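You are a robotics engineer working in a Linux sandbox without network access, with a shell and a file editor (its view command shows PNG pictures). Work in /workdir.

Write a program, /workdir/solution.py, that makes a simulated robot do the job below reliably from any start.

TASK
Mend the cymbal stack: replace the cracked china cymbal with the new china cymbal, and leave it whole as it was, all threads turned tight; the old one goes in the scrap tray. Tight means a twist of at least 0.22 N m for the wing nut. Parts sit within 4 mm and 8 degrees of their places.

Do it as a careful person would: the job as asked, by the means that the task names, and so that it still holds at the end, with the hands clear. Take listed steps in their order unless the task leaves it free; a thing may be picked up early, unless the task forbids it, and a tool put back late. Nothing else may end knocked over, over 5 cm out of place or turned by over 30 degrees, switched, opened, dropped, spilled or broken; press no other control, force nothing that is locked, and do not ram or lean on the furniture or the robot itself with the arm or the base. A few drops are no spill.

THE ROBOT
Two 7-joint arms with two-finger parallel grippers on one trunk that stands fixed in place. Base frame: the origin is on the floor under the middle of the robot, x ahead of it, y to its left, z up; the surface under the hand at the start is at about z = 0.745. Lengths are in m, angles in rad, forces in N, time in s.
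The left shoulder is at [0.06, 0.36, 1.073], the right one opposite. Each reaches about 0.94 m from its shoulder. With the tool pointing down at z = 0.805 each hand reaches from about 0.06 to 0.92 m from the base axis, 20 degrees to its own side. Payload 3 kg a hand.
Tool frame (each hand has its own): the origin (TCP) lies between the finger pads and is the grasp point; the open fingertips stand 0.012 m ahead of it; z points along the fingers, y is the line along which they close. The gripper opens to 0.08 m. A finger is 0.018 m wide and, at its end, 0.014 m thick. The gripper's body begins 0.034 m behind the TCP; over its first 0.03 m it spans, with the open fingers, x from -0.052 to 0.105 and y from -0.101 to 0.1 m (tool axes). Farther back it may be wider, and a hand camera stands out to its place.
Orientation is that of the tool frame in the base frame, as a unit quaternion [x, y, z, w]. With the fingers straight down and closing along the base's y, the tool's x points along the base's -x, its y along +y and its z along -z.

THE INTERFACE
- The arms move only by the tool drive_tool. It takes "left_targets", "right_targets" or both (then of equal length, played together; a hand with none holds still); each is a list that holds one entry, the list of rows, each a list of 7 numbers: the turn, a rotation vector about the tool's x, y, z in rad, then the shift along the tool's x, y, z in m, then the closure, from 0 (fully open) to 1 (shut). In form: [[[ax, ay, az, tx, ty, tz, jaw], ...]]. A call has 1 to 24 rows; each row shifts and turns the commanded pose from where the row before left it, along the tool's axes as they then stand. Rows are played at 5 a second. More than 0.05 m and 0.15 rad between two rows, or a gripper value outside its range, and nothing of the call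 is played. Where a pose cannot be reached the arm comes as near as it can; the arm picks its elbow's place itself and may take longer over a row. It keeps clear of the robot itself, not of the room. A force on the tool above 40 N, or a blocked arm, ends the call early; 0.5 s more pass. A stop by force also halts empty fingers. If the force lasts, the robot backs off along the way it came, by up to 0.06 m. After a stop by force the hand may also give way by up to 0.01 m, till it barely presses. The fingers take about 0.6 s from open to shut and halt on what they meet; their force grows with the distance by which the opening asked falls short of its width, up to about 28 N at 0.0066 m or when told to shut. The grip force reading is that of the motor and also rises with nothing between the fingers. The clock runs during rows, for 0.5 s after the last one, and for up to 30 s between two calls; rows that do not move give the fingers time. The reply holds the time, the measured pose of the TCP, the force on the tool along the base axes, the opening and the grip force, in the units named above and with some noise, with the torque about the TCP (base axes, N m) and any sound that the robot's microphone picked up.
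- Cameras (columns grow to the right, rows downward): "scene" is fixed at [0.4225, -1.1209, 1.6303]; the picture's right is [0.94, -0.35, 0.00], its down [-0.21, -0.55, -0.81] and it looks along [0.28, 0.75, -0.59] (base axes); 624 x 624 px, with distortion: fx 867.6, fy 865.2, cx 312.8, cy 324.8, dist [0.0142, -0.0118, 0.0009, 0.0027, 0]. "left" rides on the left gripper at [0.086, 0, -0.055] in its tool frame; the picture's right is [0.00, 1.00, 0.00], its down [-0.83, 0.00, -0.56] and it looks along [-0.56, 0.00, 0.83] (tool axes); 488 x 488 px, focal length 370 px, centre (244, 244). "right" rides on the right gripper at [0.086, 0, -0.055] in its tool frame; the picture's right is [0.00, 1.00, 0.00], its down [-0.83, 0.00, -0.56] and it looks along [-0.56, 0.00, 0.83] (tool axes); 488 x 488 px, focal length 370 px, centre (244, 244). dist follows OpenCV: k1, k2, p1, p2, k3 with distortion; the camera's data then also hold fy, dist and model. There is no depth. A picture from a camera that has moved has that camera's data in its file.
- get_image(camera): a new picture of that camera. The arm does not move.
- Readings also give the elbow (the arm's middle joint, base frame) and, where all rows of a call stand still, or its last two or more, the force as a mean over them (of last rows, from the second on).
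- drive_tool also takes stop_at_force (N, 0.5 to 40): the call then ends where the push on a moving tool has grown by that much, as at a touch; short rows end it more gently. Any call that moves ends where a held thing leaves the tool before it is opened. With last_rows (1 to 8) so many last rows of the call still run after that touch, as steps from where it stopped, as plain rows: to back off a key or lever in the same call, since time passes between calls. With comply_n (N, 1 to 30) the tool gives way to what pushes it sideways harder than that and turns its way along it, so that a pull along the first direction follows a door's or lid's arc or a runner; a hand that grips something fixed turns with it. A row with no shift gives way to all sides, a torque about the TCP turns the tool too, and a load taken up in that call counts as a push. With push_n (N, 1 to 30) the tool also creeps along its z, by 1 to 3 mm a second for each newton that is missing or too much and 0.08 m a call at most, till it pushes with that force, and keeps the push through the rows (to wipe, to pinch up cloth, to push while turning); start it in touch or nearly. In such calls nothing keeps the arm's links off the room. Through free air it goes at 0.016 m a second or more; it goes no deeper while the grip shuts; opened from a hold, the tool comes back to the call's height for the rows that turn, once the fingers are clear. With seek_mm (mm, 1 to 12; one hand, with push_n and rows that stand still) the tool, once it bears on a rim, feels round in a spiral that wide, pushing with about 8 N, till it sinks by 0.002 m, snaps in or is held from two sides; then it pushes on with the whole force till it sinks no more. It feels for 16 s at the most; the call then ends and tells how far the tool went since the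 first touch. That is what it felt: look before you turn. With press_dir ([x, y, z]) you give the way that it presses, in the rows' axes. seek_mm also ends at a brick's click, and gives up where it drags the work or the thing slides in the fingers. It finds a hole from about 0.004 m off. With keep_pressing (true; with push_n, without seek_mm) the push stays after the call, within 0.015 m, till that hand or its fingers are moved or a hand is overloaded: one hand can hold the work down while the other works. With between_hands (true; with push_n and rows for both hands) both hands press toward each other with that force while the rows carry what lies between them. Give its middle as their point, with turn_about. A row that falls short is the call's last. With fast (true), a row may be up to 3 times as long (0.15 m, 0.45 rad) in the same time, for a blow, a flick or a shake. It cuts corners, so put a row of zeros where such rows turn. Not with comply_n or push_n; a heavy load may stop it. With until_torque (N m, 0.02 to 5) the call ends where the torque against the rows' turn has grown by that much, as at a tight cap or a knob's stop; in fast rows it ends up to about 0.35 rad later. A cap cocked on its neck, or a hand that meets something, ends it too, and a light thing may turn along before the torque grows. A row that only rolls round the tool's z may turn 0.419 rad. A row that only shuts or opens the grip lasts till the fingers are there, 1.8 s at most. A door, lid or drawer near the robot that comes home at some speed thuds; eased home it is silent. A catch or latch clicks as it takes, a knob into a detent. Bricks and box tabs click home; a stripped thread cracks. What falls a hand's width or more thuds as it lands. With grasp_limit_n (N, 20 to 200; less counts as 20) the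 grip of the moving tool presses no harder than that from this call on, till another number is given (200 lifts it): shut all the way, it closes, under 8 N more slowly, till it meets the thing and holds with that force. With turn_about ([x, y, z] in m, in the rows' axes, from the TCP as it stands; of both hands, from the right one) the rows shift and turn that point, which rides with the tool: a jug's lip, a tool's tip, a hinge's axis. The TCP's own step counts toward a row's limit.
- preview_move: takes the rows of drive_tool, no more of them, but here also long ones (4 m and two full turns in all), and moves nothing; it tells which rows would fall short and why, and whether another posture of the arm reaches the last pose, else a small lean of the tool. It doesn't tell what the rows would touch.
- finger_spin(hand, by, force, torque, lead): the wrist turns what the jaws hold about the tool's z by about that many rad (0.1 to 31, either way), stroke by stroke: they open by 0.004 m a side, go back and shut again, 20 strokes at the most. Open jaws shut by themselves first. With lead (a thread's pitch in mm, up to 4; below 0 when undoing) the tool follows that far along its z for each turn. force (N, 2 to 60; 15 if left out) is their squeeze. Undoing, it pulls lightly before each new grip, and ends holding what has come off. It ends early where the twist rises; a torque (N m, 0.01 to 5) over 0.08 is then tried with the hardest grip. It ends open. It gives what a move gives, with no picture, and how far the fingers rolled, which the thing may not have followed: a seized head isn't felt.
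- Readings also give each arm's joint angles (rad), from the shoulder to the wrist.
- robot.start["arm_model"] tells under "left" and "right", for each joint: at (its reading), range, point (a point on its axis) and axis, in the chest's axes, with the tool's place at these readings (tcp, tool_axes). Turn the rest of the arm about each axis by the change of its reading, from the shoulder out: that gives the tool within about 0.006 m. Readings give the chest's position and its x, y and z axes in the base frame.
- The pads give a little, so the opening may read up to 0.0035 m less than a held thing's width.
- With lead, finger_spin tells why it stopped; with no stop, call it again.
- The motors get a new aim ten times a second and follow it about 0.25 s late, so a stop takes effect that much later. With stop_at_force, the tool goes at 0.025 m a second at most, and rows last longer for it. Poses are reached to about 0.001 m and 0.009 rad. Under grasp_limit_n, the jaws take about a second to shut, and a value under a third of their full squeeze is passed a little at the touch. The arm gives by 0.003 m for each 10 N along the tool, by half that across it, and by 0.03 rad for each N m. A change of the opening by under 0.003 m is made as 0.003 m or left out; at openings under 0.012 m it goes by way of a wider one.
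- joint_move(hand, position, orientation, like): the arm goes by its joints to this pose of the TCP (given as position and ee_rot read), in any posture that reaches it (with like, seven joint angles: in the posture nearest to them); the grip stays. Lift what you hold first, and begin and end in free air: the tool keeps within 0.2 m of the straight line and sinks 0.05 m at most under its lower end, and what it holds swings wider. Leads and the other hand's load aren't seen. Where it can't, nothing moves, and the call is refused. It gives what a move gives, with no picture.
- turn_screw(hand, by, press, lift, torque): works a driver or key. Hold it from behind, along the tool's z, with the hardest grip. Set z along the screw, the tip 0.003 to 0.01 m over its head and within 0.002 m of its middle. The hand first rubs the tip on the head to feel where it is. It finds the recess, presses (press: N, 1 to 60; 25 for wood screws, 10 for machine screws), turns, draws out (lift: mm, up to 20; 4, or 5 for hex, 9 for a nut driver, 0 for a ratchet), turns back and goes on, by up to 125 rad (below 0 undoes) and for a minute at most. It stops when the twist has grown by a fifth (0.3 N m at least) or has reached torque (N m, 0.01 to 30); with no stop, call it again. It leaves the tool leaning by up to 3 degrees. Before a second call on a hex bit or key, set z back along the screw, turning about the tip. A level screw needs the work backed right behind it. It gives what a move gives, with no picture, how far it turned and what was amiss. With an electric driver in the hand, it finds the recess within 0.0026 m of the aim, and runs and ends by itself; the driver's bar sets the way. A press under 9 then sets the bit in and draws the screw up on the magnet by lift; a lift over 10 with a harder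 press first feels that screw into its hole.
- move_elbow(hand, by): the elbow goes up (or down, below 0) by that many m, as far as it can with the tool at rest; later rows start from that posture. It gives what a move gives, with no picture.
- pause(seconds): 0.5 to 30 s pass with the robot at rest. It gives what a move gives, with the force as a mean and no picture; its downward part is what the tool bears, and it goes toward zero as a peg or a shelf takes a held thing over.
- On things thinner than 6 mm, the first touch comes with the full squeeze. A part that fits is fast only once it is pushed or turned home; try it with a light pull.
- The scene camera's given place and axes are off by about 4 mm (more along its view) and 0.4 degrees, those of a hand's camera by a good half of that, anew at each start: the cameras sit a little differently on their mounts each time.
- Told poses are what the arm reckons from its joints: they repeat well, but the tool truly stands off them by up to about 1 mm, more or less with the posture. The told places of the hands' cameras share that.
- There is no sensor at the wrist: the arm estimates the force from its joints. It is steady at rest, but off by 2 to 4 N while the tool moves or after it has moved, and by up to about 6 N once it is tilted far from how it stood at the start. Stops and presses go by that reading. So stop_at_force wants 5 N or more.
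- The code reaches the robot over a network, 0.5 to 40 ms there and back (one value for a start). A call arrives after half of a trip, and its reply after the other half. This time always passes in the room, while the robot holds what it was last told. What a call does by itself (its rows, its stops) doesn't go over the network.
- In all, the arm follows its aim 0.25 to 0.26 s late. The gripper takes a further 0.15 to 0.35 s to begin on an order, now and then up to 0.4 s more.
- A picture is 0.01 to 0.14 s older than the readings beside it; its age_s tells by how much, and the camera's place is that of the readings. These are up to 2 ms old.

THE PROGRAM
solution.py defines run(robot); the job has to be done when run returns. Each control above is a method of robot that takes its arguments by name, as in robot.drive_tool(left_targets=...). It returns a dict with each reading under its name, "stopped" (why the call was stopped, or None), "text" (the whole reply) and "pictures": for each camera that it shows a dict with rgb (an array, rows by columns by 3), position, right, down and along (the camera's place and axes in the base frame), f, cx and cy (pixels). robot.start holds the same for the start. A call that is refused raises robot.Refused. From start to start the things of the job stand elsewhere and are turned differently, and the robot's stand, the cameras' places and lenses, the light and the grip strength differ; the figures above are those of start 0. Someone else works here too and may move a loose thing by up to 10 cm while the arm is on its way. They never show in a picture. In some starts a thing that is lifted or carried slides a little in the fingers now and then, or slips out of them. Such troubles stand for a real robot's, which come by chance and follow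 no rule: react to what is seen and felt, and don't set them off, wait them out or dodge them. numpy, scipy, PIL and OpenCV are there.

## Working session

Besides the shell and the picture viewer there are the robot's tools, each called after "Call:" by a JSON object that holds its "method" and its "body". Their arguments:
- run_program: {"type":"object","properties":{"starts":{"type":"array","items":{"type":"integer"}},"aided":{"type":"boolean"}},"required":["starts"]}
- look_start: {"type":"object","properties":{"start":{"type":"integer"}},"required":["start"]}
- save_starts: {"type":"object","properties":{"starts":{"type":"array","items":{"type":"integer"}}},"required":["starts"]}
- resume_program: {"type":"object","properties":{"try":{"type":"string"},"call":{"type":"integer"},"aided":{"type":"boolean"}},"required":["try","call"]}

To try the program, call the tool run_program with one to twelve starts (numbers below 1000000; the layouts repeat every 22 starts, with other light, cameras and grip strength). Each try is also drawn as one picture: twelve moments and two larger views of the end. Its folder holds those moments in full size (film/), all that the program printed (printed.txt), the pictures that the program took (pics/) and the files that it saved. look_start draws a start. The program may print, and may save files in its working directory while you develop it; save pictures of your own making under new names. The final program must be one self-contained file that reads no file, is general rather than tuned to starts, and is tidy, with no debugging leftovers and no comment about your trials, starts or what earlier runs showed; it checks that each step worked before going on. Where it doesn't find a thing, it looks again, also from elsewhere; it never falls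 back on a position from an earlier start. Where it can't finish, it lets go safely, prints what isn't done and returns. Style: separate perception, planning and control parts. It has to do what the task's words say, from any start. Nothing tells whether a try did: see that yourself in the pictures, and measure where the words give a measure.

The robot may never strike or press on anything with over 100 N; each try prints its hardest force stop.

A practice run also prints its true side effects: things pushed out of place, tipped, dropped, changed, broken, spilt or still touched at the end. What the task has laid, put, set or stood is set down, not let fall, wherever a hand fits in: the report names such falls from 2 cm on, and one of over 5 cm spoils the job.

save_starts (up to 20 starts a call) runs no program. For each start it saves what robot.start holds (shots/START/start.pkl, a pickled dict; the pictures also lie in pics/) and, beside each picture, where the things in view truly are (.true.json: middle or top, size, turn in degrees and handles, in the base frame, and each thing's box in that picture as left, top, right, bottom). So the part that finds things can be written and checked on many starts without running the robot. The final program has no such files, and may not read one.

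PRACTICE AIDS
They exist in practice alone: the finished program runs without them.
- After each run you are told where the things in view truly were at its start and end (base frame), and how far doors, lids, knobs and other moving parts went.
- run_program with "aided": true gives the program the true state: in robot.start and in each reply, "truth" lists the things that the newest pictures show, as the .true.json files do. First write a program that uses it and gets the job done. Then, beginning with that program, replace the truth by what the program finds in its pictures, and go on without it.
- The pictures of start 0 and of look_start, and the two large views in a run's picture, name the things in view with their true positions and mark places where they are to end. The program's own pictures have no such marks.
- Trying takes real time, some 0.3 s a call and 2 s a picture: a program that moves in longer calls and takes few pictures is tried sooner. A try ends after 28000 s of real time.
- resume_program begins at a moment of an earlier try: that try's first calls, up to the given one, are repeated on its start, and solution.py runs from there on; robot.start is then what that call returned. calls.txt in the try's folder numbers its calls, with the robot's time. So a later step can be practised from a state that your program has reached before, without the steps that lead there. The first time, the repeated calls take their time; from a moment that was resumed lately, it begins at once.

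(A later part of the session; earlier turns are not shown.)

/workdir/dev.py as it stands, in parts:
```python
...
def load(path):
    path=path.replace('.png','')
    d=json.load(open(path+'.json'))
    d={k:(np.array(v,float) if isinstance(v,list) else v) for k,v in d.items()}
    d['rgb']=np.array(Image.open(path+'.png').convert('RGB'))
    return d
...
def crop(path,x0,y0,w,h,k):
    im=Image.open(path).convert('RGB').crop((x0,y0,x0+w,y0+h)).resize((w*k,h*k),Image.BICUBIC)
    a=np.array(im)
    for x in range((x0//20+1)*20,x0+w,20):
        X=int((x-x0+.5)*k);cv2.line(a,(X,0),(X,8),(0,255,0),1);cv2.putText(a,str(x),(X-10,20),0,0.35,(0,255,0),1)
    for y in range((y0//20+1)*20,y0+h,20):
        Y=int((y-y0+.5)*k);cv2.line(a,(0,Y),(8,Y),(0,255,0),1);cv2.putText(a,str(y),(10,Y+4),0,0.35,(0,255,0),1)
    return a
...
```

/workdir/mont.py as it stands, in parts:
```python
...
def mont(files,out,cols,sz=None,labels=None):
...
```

```bash
cd /workdir; ls; cat base2.py; cat dev.py; cat mont.py; nproc; free -g
```

```text
aided1.py
base2.py
dev.py
explore_base.py
m1.png
m2.png
mont.py
pics
runs
shots
show.py
show.txt
solution.py
start0
import numpy as np, pickle, os, time
T0=time.time()
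from scipy.spatial.transform import Rotation as Rot
np.set_printoptions(precision=4,suppress=True)
DOWN=np.array([[-1.,0,0],[0,1,0],[0,0,-1]])
def ori(yaw=0,tilt=0,az=0):
    ax=np.array([np.sin(az),-np.cos(az),0])
    return Rot.from_rotvec(ax*tilt).as_matrix()@Rot.from_euler('z',yaw).as_matrix()@DOWN
def extra(r):
    return [l for l in r['text'].split('\n') if not l.startswith(('left_','right_','chest','time','left joints','right joints'))]
class Arm:
    def __init__(s,robot,side):
        s.r=robot;s.side=side;s.upd(robot.start);s.jaw=0.;s.goal=s.R
    def upd(s,rep):
        s.last=rep
        s.p=np.array(rep[s.side+'_position']);s.R=Rot.from_quat(rep[s.side+'_ee_rot']).as_matrix();s.w=rep[s.side+'_opening']
    def show(s,tag):
        r=s.last;k=s.side
        print(k[0],tag,r['time'],'(%d)'%(time.time()-T0),s.p,'F',r[k+'_wrist_force'],'M',r[k+'_moment'],'w',r[k+'_opening'],r[k+'_grasp_force'],[e[:70] for e in extra(r) if not e.startswith('stops so')] or '')
    def rows(s,p,R,step=0.04,astep=0.12):
        rv=Rot.from_matrix(s.R.T@R).as_rotvec()
        n=int(max(1,np.ceil(np.linalg.norm(p-s.p)/step),np.ceil(np.linalg.norm(rv)/astep)))
        rows=[];Rk=s.R
        for i in range(n):
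            rows.append([*(rv/n),*(Rk.T@(p-s.p)/n),s.jaw]);Rk=Rk@Rot.from_rotvec(rv/n).as_matrix()
        return [[float(v) for v in r] for r in rows]
    def drive(s,rows,**kw):
        s.upd(s.r.drive_tool(**{s.side+'_targets':[rows]},**kw))
    def move(s,p,R=None,step=0.03,hold=1,**kw):
        p=np.array(p,float);R=s.goal if R is None else R;s.goal=R
        rows=s.rows(p,R,step)+[[0,0,0,0,0,0,s.jaw]]*hold
        for i in range(0,len(rows),24):
            s.drive(rows[i:i+24],**kw)
            if s.last['stopped']: break
        s.show('move '+str(np.round((s.p-p)*1000,1)))
        return s.last['stopped']
    def z(s,z,xy=None,**kw):
        xy=s.p[:2] if xy is None else xy
        return s.move([*xy,z],**kw)
    def grip(s,w,**kw):
        s.jaw=float(1-w/0.08)
        s.drive([[0,0,0,0,0,0,s.jaw]],**kw);s.show('grip')
    def pic(s,cam=None):
        r=s.r.get_image(camera=cam or s.side);s.truth=r.get('truth',[])
        print('   TRUTH',[(t['name'].replace('cymbal','').strip()[:5],*t.get('centre'),t.get('tilt'),t.get('yaw')) for t in s.truth if 'centre' in t and any(k in t['name'] for k in SHOW)])
        return r['pictures'][cam or s.side]
    def find(s,name,near):
        s.pic()
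        c=[t for t in s.truth if name in t['name'] and 'centre' in t]
        return min(c,key=lambda t:np.linalg.norm(np.array(t['centre'])[:len(near)]-near))
TABLE=0.745
SHOW=['felt','nut','bell','china','stand']
import json, numpy as np, cv2
from PIL import Image
from mont import mont
def load(path):
    path=path.replace('.png','')
    d=json.load(open(path+'.json'))
    d={k:(np.array(v,float) if isinstance(v,list) else v) for k,v in d.items()}
    d['rgb']=np.array(Image.open(path+'.png').convert('RGB'))
    return d
def proj(c,P):
    q=np.atleast_2d(P)-c['position']
    z=q@c['along']
    return np.stack([c['cx']+c['f']*(q@c['right'])/z,c['cy']+c['f']*(q@c['down'])/z],-1)
def back(c,uv,z):
    d=c['along']+c['right']*(uv[0]-c['cx'])/c['f']+c['down']*(uv[1]-c['cy'])/c['f']
    return c['position']+d*(z-c['position'][2])/d[2]
def crop(path,x0,y0,w,h,k):
    im=Image.open(path).convert('RGB').crop((x0,y0,x0+w,y0+h)).resize((w*k,h*k),Image.BICUBIC)
    a=np.array(im)
    for x in range((x0//20+1)*20,x0+w,20):
        X=int((x-x0+.5)*k);cv2.line(a,(X,0),(X,8),(0,255,0),1);cv2.putText(a,str(x),(X-10,20),0,0.35,(0,255,0),1)
    for y in range((y0//20+1)*20,y0+h,20):
        Y=int((y-y0+.5)*k);cv2.line(a,(0,Y),(8,Y),(0,255,0),1);cv2.putText(a,str(y),(10,Y+4),0,0.35,(0,255,0),1)
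    return a
def truth(s):
    seen={}
    for c in ['scene','left','right']:
        for t in json.load(open(f'shots/{s}/pics/000_{c}.true.json'))['things']:
            seen[t['name']]=t
    return seen
def projd(c,P):
    q=np.atleast_2d(P)-c['position']
    z=q@c['along'];x=(q@c['right'])/z;y=(q@c['down'])/z
    if 'dist' in c:
        k1,k2,p1,p2,k3=c['dist'];r2=x*x+y*y;g=1+k1*r2+k2*r2*r2+k3*r2**3
        x,y=x*g+2*p1*x*y+p2*(r2+2*x*x),y*g+p1*(r2+2*y*y)+2*p2*x*y
    return np.stack([c['cx']+c['f']*x,c['cy']+c.get('fy',c['f'])*y],-1)
def top(c,x0,x1,y0,y1,z,res):
    xs=np.arange(x1,x0,-res);ys=np.arange(y1,y0,-res)
    X,Y=np.meshgrid(xs,ys,indexing='ij')
    uv=projd(c,np.stack([X.ravel(),Y.ravel(),np.full(X.size,z)],1)).reshape(*X.shape,2).astype(np.float32)
    return cv2.remap(c['rgb'],uv[...,0],uv[...,1],cv2.INTER_LINEAR)
import sys
from PIL import Image, ImageDraw
def mont(files,out,cols,sz=None,labels=None):
    ims=[Image.open(f).convert('RGB') if isinstance(f,str) else Image.fromarray(f) for f in files]
    if sz: ims=[i.resize((sz,int(sz*i.size[1]/i.size[0])),Image.LANCZOS) for i in ims]
    w,h=max(i.size[0] for i in ims),max(i.size[1] for i in ims)
    rows=(len(ims)+cols-1)//cols
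    M=Image.new('RGB',(w*cols,h*rows))
    for k,i in enumerate(ims):
        M.paste(i,((k%cols)*w,(k//cols)*h))
        if labels: ImageDraw.Draw(M).text(((k%cols)*w+3,(k//cols)*h+3),str(labels[k]),fill=(0,255,0))
    M.save(out)
2
               total        used        free      shared  buff/cache   available
Mem:               3           0           3           0           0           3
Swap:              0           0           0
```

```bash
cd /workdir; ls runs; cat solution.py | head -150; ls runs/014_start3 runs/014_start3/pics
```

```text
003_start1
004_start1
005_start1
006_start2
007_start2
008_start2
009_start2
010_start2
011_start2
012_start2
013_start2
014_start10
014_start11
014_start12
014_start13
014_start14
014_start3
014_start4
014_start5
014_start6
014_start7
014_start8
014_start9
import numpy as np, pickle, os, time
T0=time.time()
from scipy.spatial.transform import Rotation as Rot
np.set_printoptions(precision=4,suppress=True)
DOWN=np.array([[-1.,0,0],[0,1,0],[0,0,-1]])
def ori(yaw=0,tilt=0,az=0):
    ax=np.array([np.sin(az),-np.cos(az),0])
    return Rot.from_rotvec(ax*tilt).as_matrix()@Rot.from_euler('z',yaw).as_matrix()@DOWN
def extra(r):
    return [l for l in r['text'].split('\n') if not l.startswith(('left_','right_','chest','time','left joints','right joints'))]
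class Arm:
    def __init__(s,robot,side):
        s.r=robot;s.side=side;s.upd(robot.start);s.jaw=0.;s.goal=s.R
    def upd(s,rep):
        s.last=rep
        s.p=np.array(rep[s.side+'_position']);s.R=Rot.from_quat(rep[s.side+'_ee_rot']).as_matrix();s.w=rep[s.side+'_opening']
    def show(s,tag):
        r=s.last;k=s.side
        print(k[0],tag,r['time'],'(%d)'%(time.time()-T0),s.p,'F',r[k+'_wrist_force'],'M',r[k+'_moment'],'w',r[k+'_opening'],r[k+'_grasp_force'],[e[:70] for e in extra(r) if not e.startswith('stops so')] or '')
    def rows(s,p,R,step=0.04,astep=0.12):
        rv=Rot.from_matrix(s.R.T@R).as_rotvec()
        n=int(max(1,np.ceil(np.linalg.norm(p-s.p)/step),np.ceil(np.linalg.norm(rv)/astep)))
        rows=[];Rk=s.R
        for i in range(n):
            rows.append([*(rv/n),*(Rk.T@(p-s.p)/n),s.jaw]);Rk=Rk@Rot.from_rotvec(rv/n).as_matrix()
        return [[float(v) for v in r] for r in rows]
    def drive(s,rows,**kw):
        s.upd(s.r.drive_tool(**{s.side+'_targets':[rows]},**kw))
    def move(s,p,R=None,step=0.03,hold=1,**kw):
        p=np.array(p,float);R=s.goal if R is None else R;s.goal=R
        rows=s.rows(p,R,step)+[[0,0,0,0,0,0,s.jaw]]*hold
        for i in range(0,len(rows),24):
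            s.drive(rows[i:i+24],**kw)
            if s.last['stopped']: break
        s.show('move '+str(np.round((s.p-p)*1000,1)))
        return s.last['stopped']
    def z(s,z,xy=None,**kw):
        xy=s.p[:2] if xy is None else xy
        return s.move([*xy,z],**kw)
    def grip(s,w,**kw):
        s.jaw=float(1-w/0.08)
        s.drive([[0,0,0,0,0,0,s.jaw]],**kw);s.show('grip')
    def pic(s,cam=None):
        r=s.r.get_image(camera=cam or s.side);s.truth=r.get('truth',[])
        print('   TRUTH',[(t['name'].replace('cymbal','').strip()[:5],*t.get('centre'),t.get('tilt'),t.get('yaw')) for t in s.truth if 'centre' in t and any(k in t['name'] for k in SHOW)])
        return r['pictures'][cam or s.side]
    def find(s,name,near):
        s.pic()
        c=[t for t in s.truth if name in t['name'] and 'centre' in t]
        return min(c,key=lambda t:np.linalg.norm(np.array(t['centre'])[:len(near)]-near))
TABLE=0.745
SHOW=['felt','nut','bell','china','stand']
def run(robot):
    L=Arm(robot,'left');R=Arm(robot,'right');TL=0.6
    SHOW[:]=['nut','new','tray']
    def mv(A,*a,**k):
        for i in range(3):
            st=A.move(*a,**k)
            if not(st and 'held thing' in st): break
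            A.pic()
        return st
    L.move([0.62,0.22,1.05],ori(0),step=0.045);L.pic()
    R.move([0.62,-0.28,1.05],ori(0),step=0.045);R.pic()
    R.move(R.p,ori(1.6));R.move([0.74,-0.25,1.05],ori(np.pi,TL));R.pic();print(R.last['right_joint angles'])
    L.move(L.p,ori(-1.6));L.move([0.74,0.15,1.05],ori(-np.pi,TL));L.pic();print(L.last['left_joint angles'])
    S=np.array(L.find('nut',[0,0])['centre'][:2])
    L.move([*S,0.92]);S=np.array(L.find('nut',[0,0])['centre'][:2])
    L.move([*S,0.90],ori(-np.pi));L.pic();L.move([*S,0.90],ori(-np.pi/2));L.pic();L.z(0.872,S);L.grip(0);L.pic();L.grip(0.08);L.z(0.95)
    L.move([0.6,0.3,0.98])
    N=np.array(R.find('new',[0,0])['centre'][:2])
    az=np.arctan2(N[1]+0.36,N[0]-0.06);d=0.004*np.array([np.cos(az),np.sin(az)])
    R.move([*N,0.87],ori(az+np.pi,TL,az));N=np.array(R.find('new',[0,0])['centre'][:2]);print(R.last['right_joint angles'])
    R.move([*(N-d),0.84]);R.z(0.8135,N-d,step=0.005,stop_at_force=6);R.grip(0);R.pic()
    H=S+[-0.165,-0.14]
    mv(R,[*(N-d),0.86],step=0.01);R.pic()
    mv(R,[*H,0.86]);R.pic();print(R.last['right_joint angles'])
    mv(R,[H[0],-0.2,0.80]);R.pic()
    mv(R,[*H,0.80]);R.pic()
    mv(R,[*H,0.765],step=0.004,stop_at_force=5);R.grip(0.08);R.z(0.95);R.pic()
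    mv(R,[H[0],-0.2,0.95]);mv(R,[*H,0.85]);R.pic()
    print(time.time()-T0,T0)
runs/014_start3:
calls.txt
film
film.png
pics
printed.txt
solution.py

runs/014_start3/pics:
000_left.json
000_left.png
000_right.json
000_right.png
000_scene.json
000_scene.png
002_left.json
002_left.png
004_right.json
004_right.png
008_right.json
008_right.png
012_left.json
012_left.png
013_left.json
013_left.png
016_left.json
016_left.png
018_left.json
018_left.png
021_left.json
021_left.png
024_left.json
024_left.png
029_right.json
029_right.png
032_right.json
032_right.png
036_right.json
036_right.png
039_right.json
039_right.png
041_right.json
041_right.png
043_right.json
043_right.png
046_right.json
046_right.png
051_right.json
051_right.png
054_right.json
054_right.png
```

```bash
cd /workdir; python3 -c "
from mont import mont
import glob,os
fs=sorted(glob.glob('runs/009_start2/pics/*.png'))
print(len(fs))
mont(fs[3:23],'m1.png',5,390,[os.path.basename(f) for f in fs[3:23]])
mont(fs[23:],'m2.png',5,390,[os.path.basename(f) for f in fs[23:]])
"; cat runs/009_start2/pics/000_left.json
```

```text
35cat: runs/009_start2/pics/000_left.json: No such file or directory
```

View /workdir/m1.png

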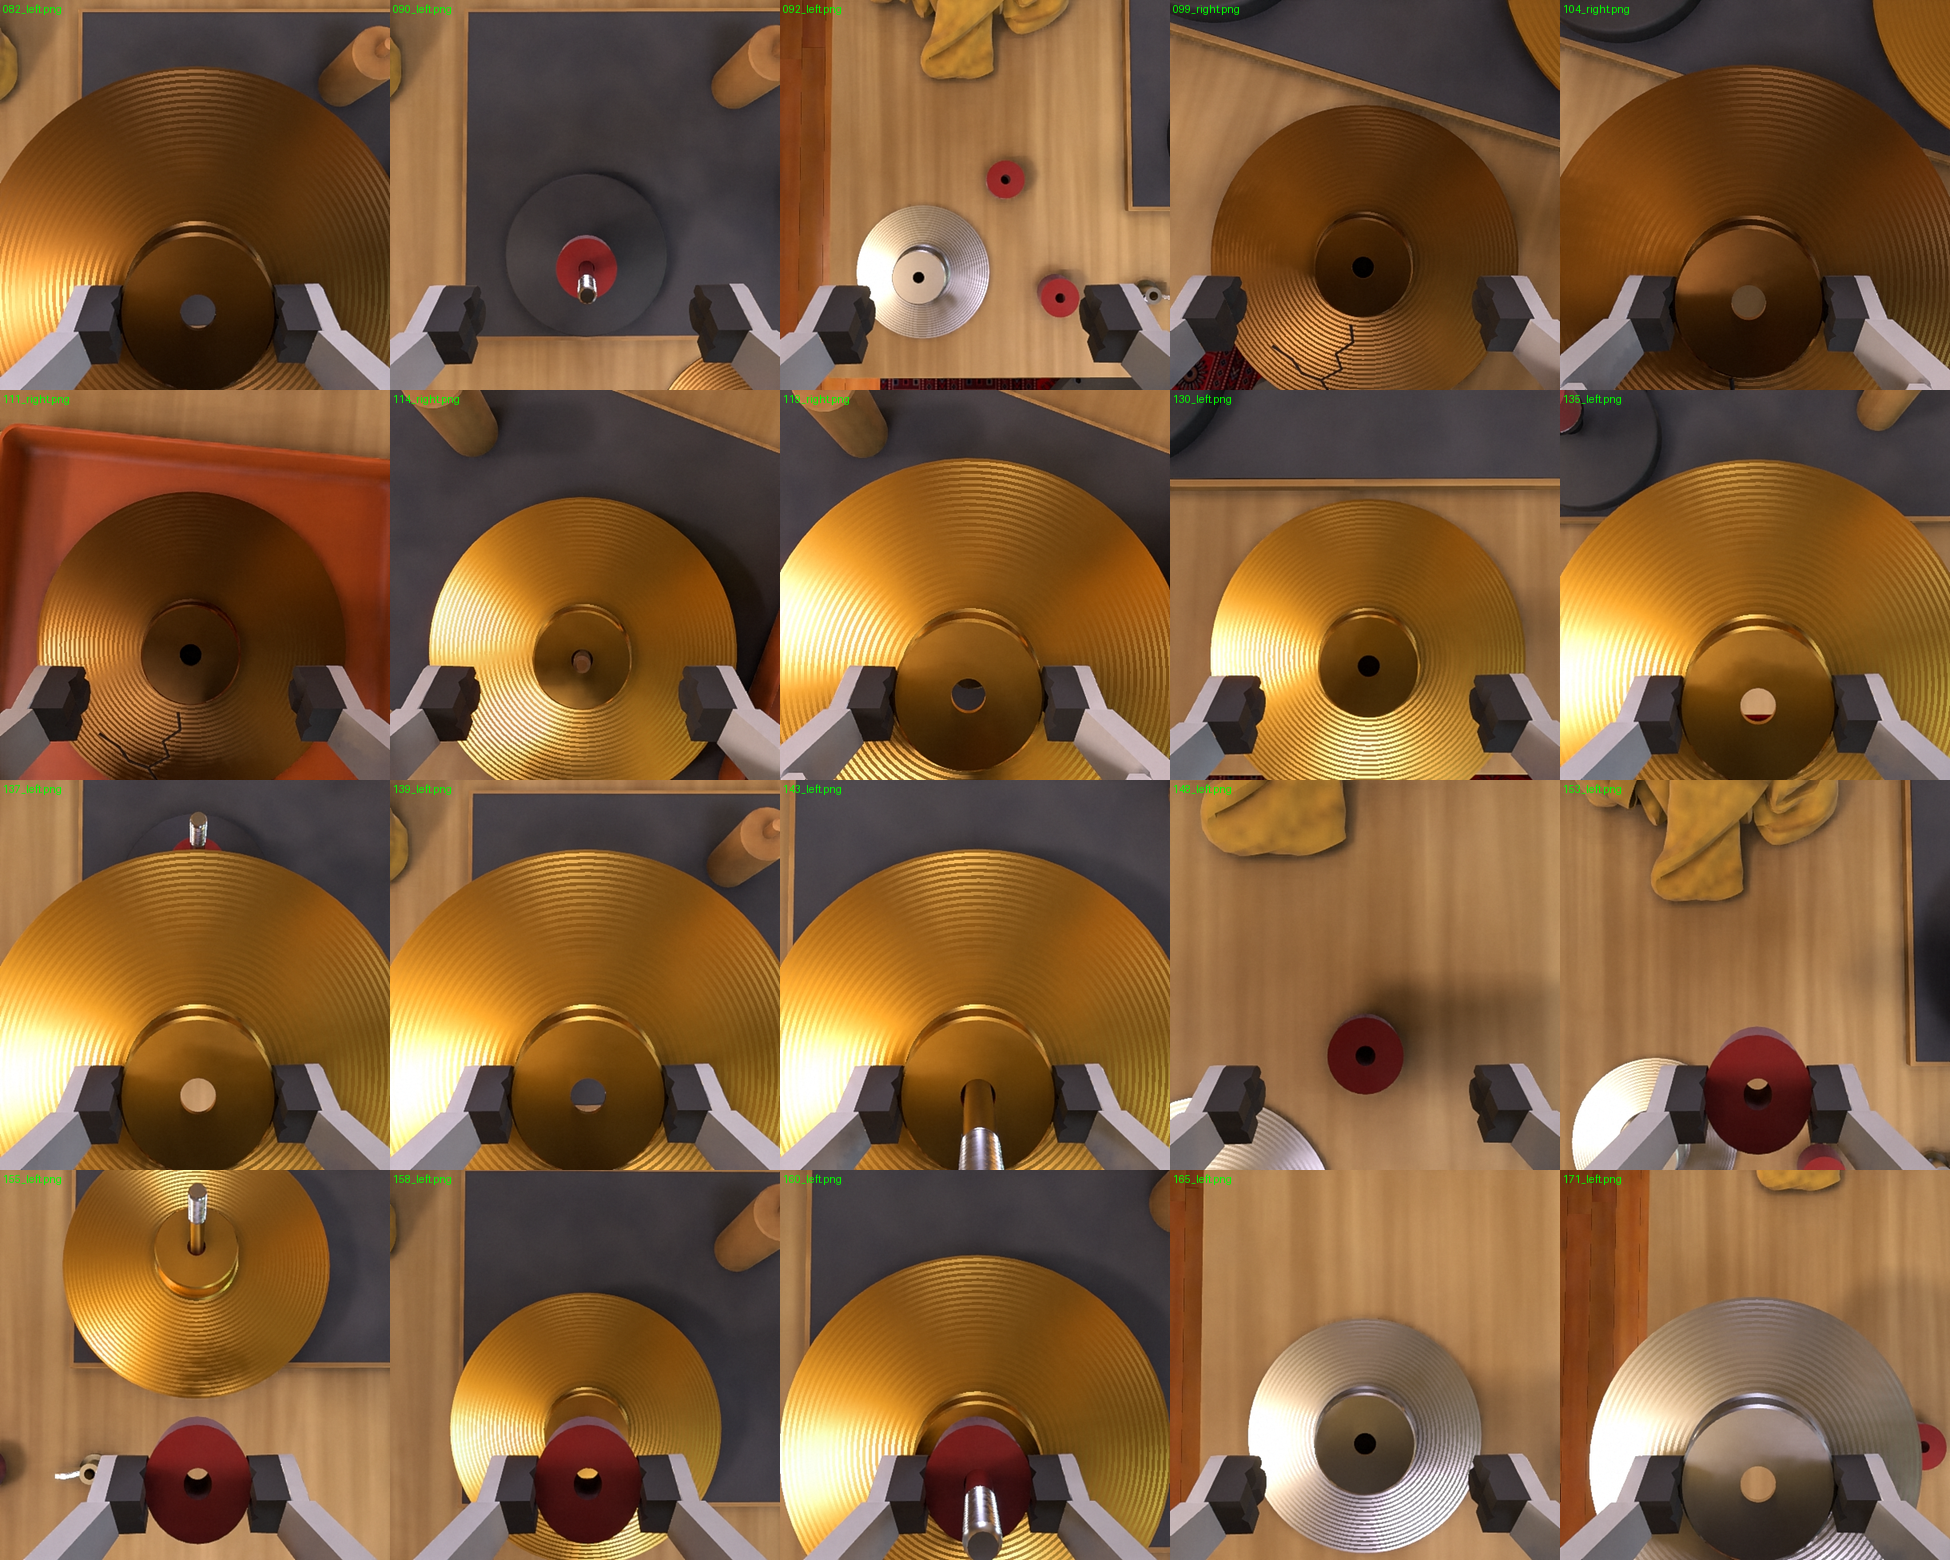

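View /workdir/m2.png

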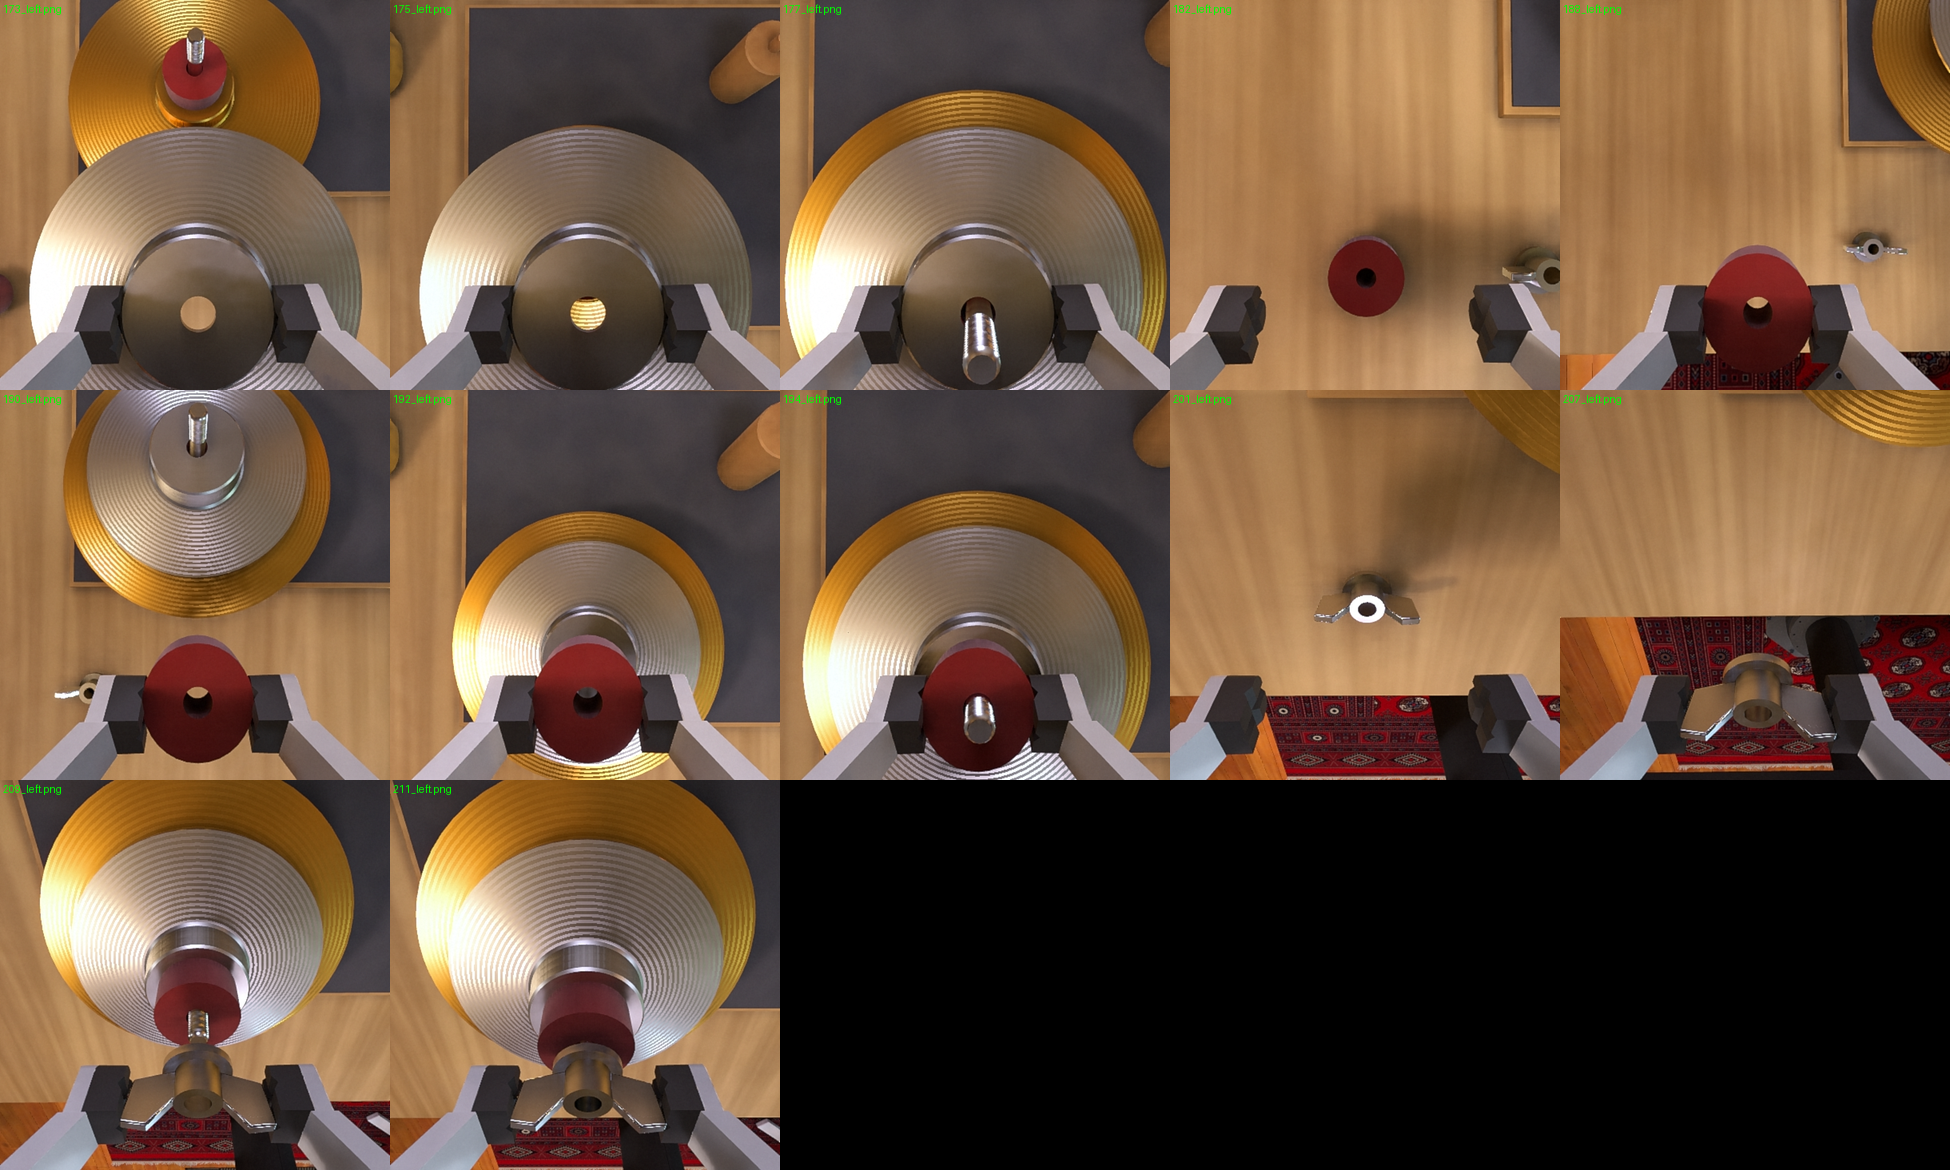

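```bash
cd /workdir; cat shots/3/pics/000_left.json; echo; cat runs/014_start3/pics/012_left.json; echo; python3 -c "
from dev import *
ims=[]
for s in [0,5,11]:
    ims.append(crop(f'shots/{s}/pics/000_left.png',0,338,150,150,4))
for s in [0,5,11]:
    ims.append(crop(f'shots/{s}/pics/000_left.png',338,338,150,150,4))
mont(ims,'m1.png',3)
import json
print([ (json.load(open(f'shots/{s}/pics/000_left.json'))['f'],json.load(open(f'shots/{s}/pics/000_right.json'))['f']) for s in range(12)])
"
```

```text
{"position": [0.3941, 0.2228, 1.1241], "right": [0.002, 1.0, -0.0007], "down": [0.8266, -0.0012, 0.5627], "along": [0.5627, -0.0018, -0.8266], "f": 370.0, "cx": 244.0, "cy": 244.0, "age_s": 0.036}
{"position": [0.7799, 0.1513, 1.1426], "right": [0.0013, -1.0, -0.0013], "down": [-1.0, -0.0013, -0.004], "along": [0.004, 0.0013, -1.0], "f": 370.0, "cx": 244.0, "cy": 244.0, "age_s": 0.033}
[(370.0, 370.0), (370.0, 370.0), (370.0, 370.0), (370.0, 370.0), (370.0, 370.0), (370.0, 370.0), (370.0, 370.0), (370.0, 370.0), (370.0, 370.0), (370.0, 370.0), (370.0, 370.0), (370.0, 370.0)]
```

View /workdir/m1.png

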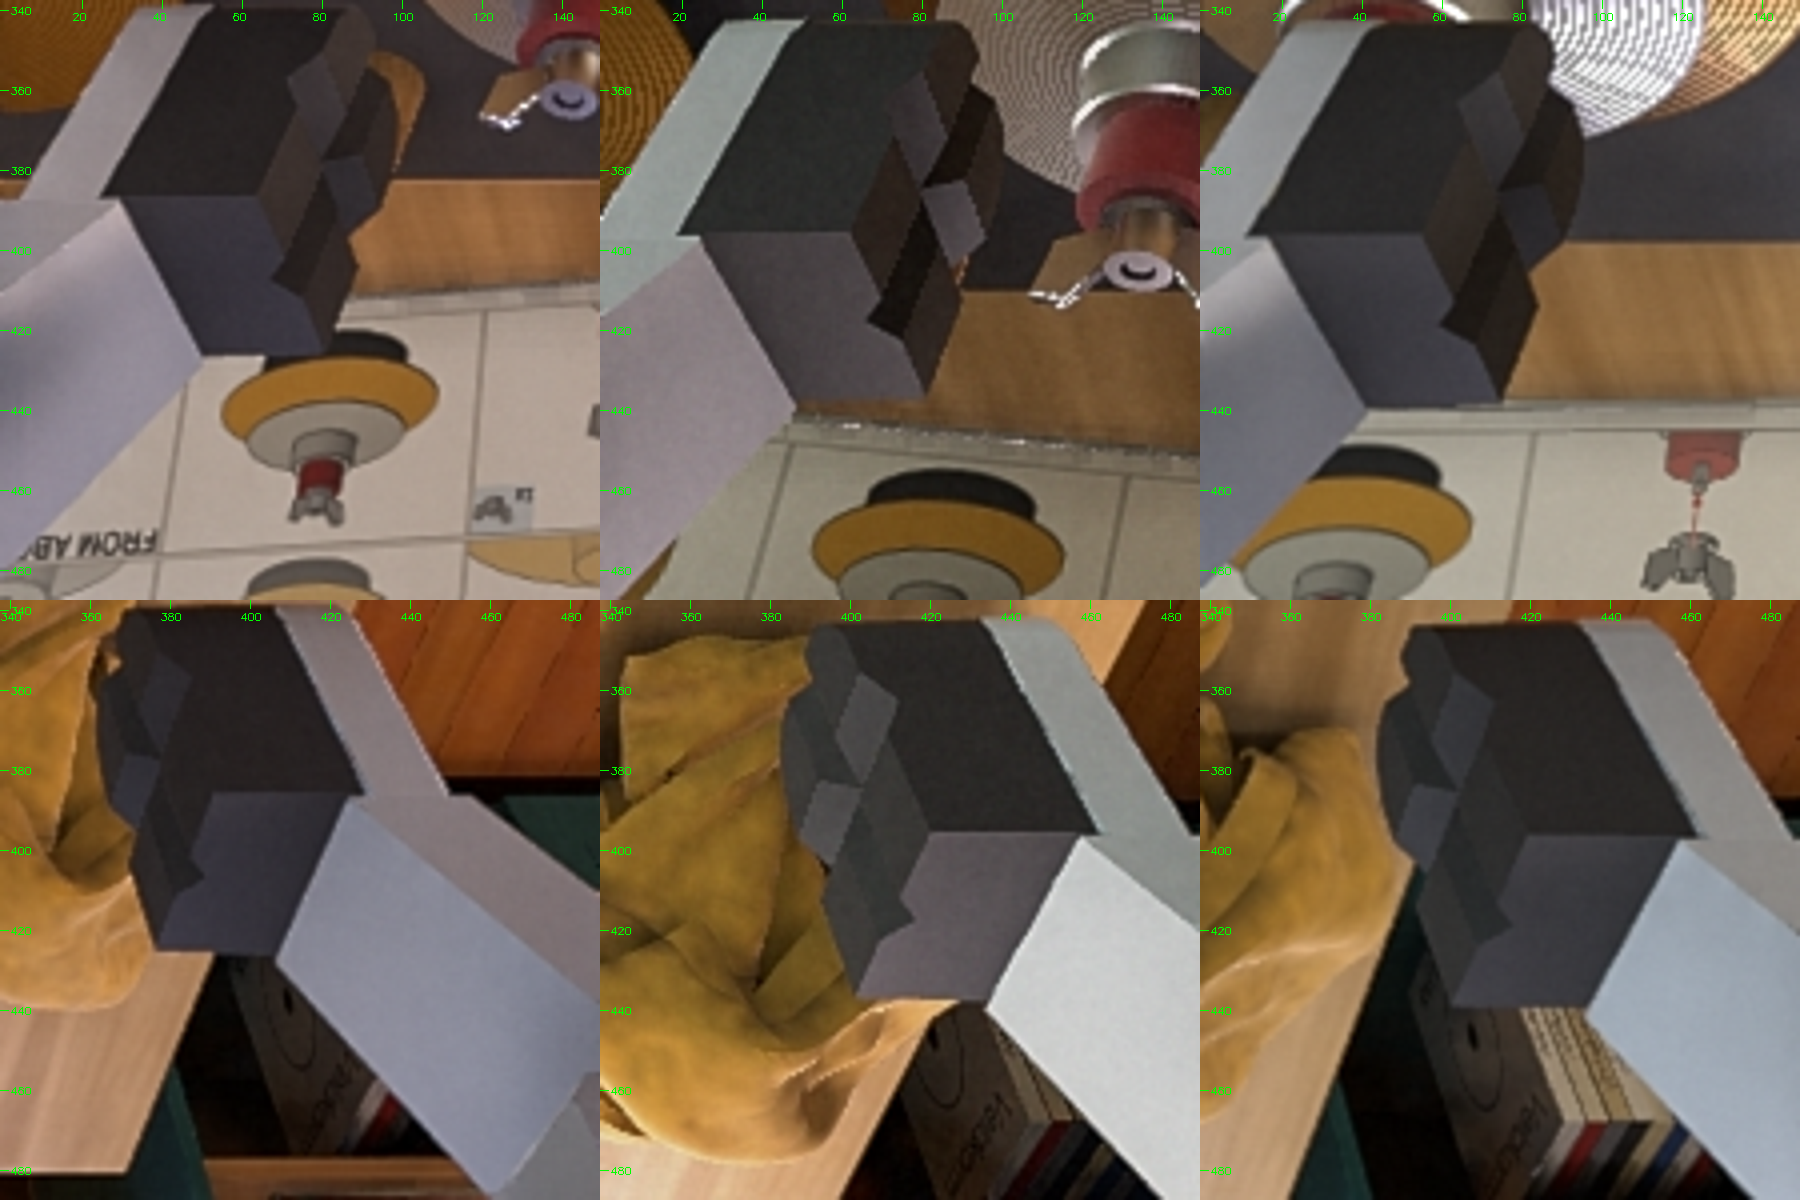

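```bash
cd /workdir; mkdir -p src; cat > /tmp/t1.py <<'E'
import sys; sys.path.insert(0,'/workdir')
from dev import *
import pickle
from scipy.spatial.transform import Rotation as Rot
from scipy.optimize import least_squares
np.set_printoptions(precision=4,suppress=True,linewidth=150)
# told camera in tool frame
T=[];A=[]
for s in range(40):
    st=pickle.load(open(f'shots/{s}/start.pkl','rb'))
    for k in ['left','right']:
        c=st['pictures'][k];R=Rot.from_quat(st[k+'_ee_rot']).as_matrix()
        T.append(R.T@(np.array(c['position'])-st[k+'_position']));A.append(R.T@np.array(c['along']))
print(np.mean(T,0)*1000,np.std(T,0)*1000,np.mean(A,0),np.std(A,0))
print({k:(type(v),getattr(v,'shape',None)) for k,v in c.items()},c['position'],c['along'])
# edge lines
def line(g,p0,p1,sign):
    p0=np.array(p0,float);p1=np.array(p1,float);t=(p1-p0)/np.linalg.norm(p1-p0);n=np.array([t[1],-t[0]])*sign
    return p0,p1,n
out=[]
for s in range(40):
  for k in ['left','right']:
    c=load(f'shots/{s}/pics/000_{k}');g=np.log(c['rgb'].astype(np.float32).mean(2)+8);g=cv2.GaussianBlur(g,(0,0),0.8)
    gx=cv2.Sobel(g,-1,1,0)/8;gy=cv2.Sobel(g,-1,0,1)/8
    res=[]
    for side in (0,1):
        G=(gx,gy) if side==0 else (-gx[:,::-1],gy[:,::-1])
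        G=[np.pad(x,40) for x in G]
        segs=[((46,349),(26,388)),((31,397),(47,428))]
        P=[];N=[]
        for a,b in segs:
            a=np.array(a,float);b=np.array(b,float);t=(b-a)/np.linalg.norm(b-a);n=np.array([-t[1],t[0]])
            P.append(a+np.linspace(0,1,20)[:,None]*(b-a));N.append(np.tile(n,(20,1)))
        P=np.vstack(P);N=np.vstack(N)
        d=np.stack(np.meshgrid(np.arange(-28,28.1,.5),np.arange(-25,25.1,.5)),-1).reshape(-1,2)
        Q=(P[None]+d[:,None]+40).astype(np.float32)
        e=cv2.remap(G[0],Q[...,0],Q[...,1],1)*N[:,0]+cv2.remap(G[1],Q[...,0],Q[...,1],1)*N[:,1]
        sc=(e/(abs(e)+.2)).mean(1);i=sc.argmax();res+=[*d[i],sc[i]]
    out.append(res)
out=np.array(out);print(out.mean(0),out.std(0),out.min(0),out.max(0));print(np.std(out[:,1]-out[:,4]))
E
python3 /tmp/t1.py
```

```text
[ 85.6586  -0.0185 -54.2605] [0.4773 0.5066 0.2412] [-0.5625  0.0001  0.8268] [0.0008 0.001  0.0006]
{'position': (<class 'numpy.ndarray'>, (3,)), 'right': (<class 'numpy.ndarray'>, (3,)), 'down': (<class 'numpy.ndarray'>, (3,)), 'along': (<class 'numpy.ndarray'>, (3,)), 'f': (<class 'float'>, None), 'cx': (<class 'float'>, None), 'cy': (<class 'float'>, None), 'age_s': (<class 'float'>, None), 'rgb': (<class 'numpy.ndarray'>, (488, 488, 3))} [ 0.5621 -0.2451  1.1592] [ 0.5632 -0.0005 -0.8263]
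[2.5625 7.9813 0.6352 4.3187 7.925  0.6212] [8.928  7.528  0.048  9.1904 7.5561 0.06  ] [-15.      -7.       0.3253 -13.     -15.       0.2961] [24.5    24.5     0.698  28.     23.5     0.7051]
1.5732008573287772
```

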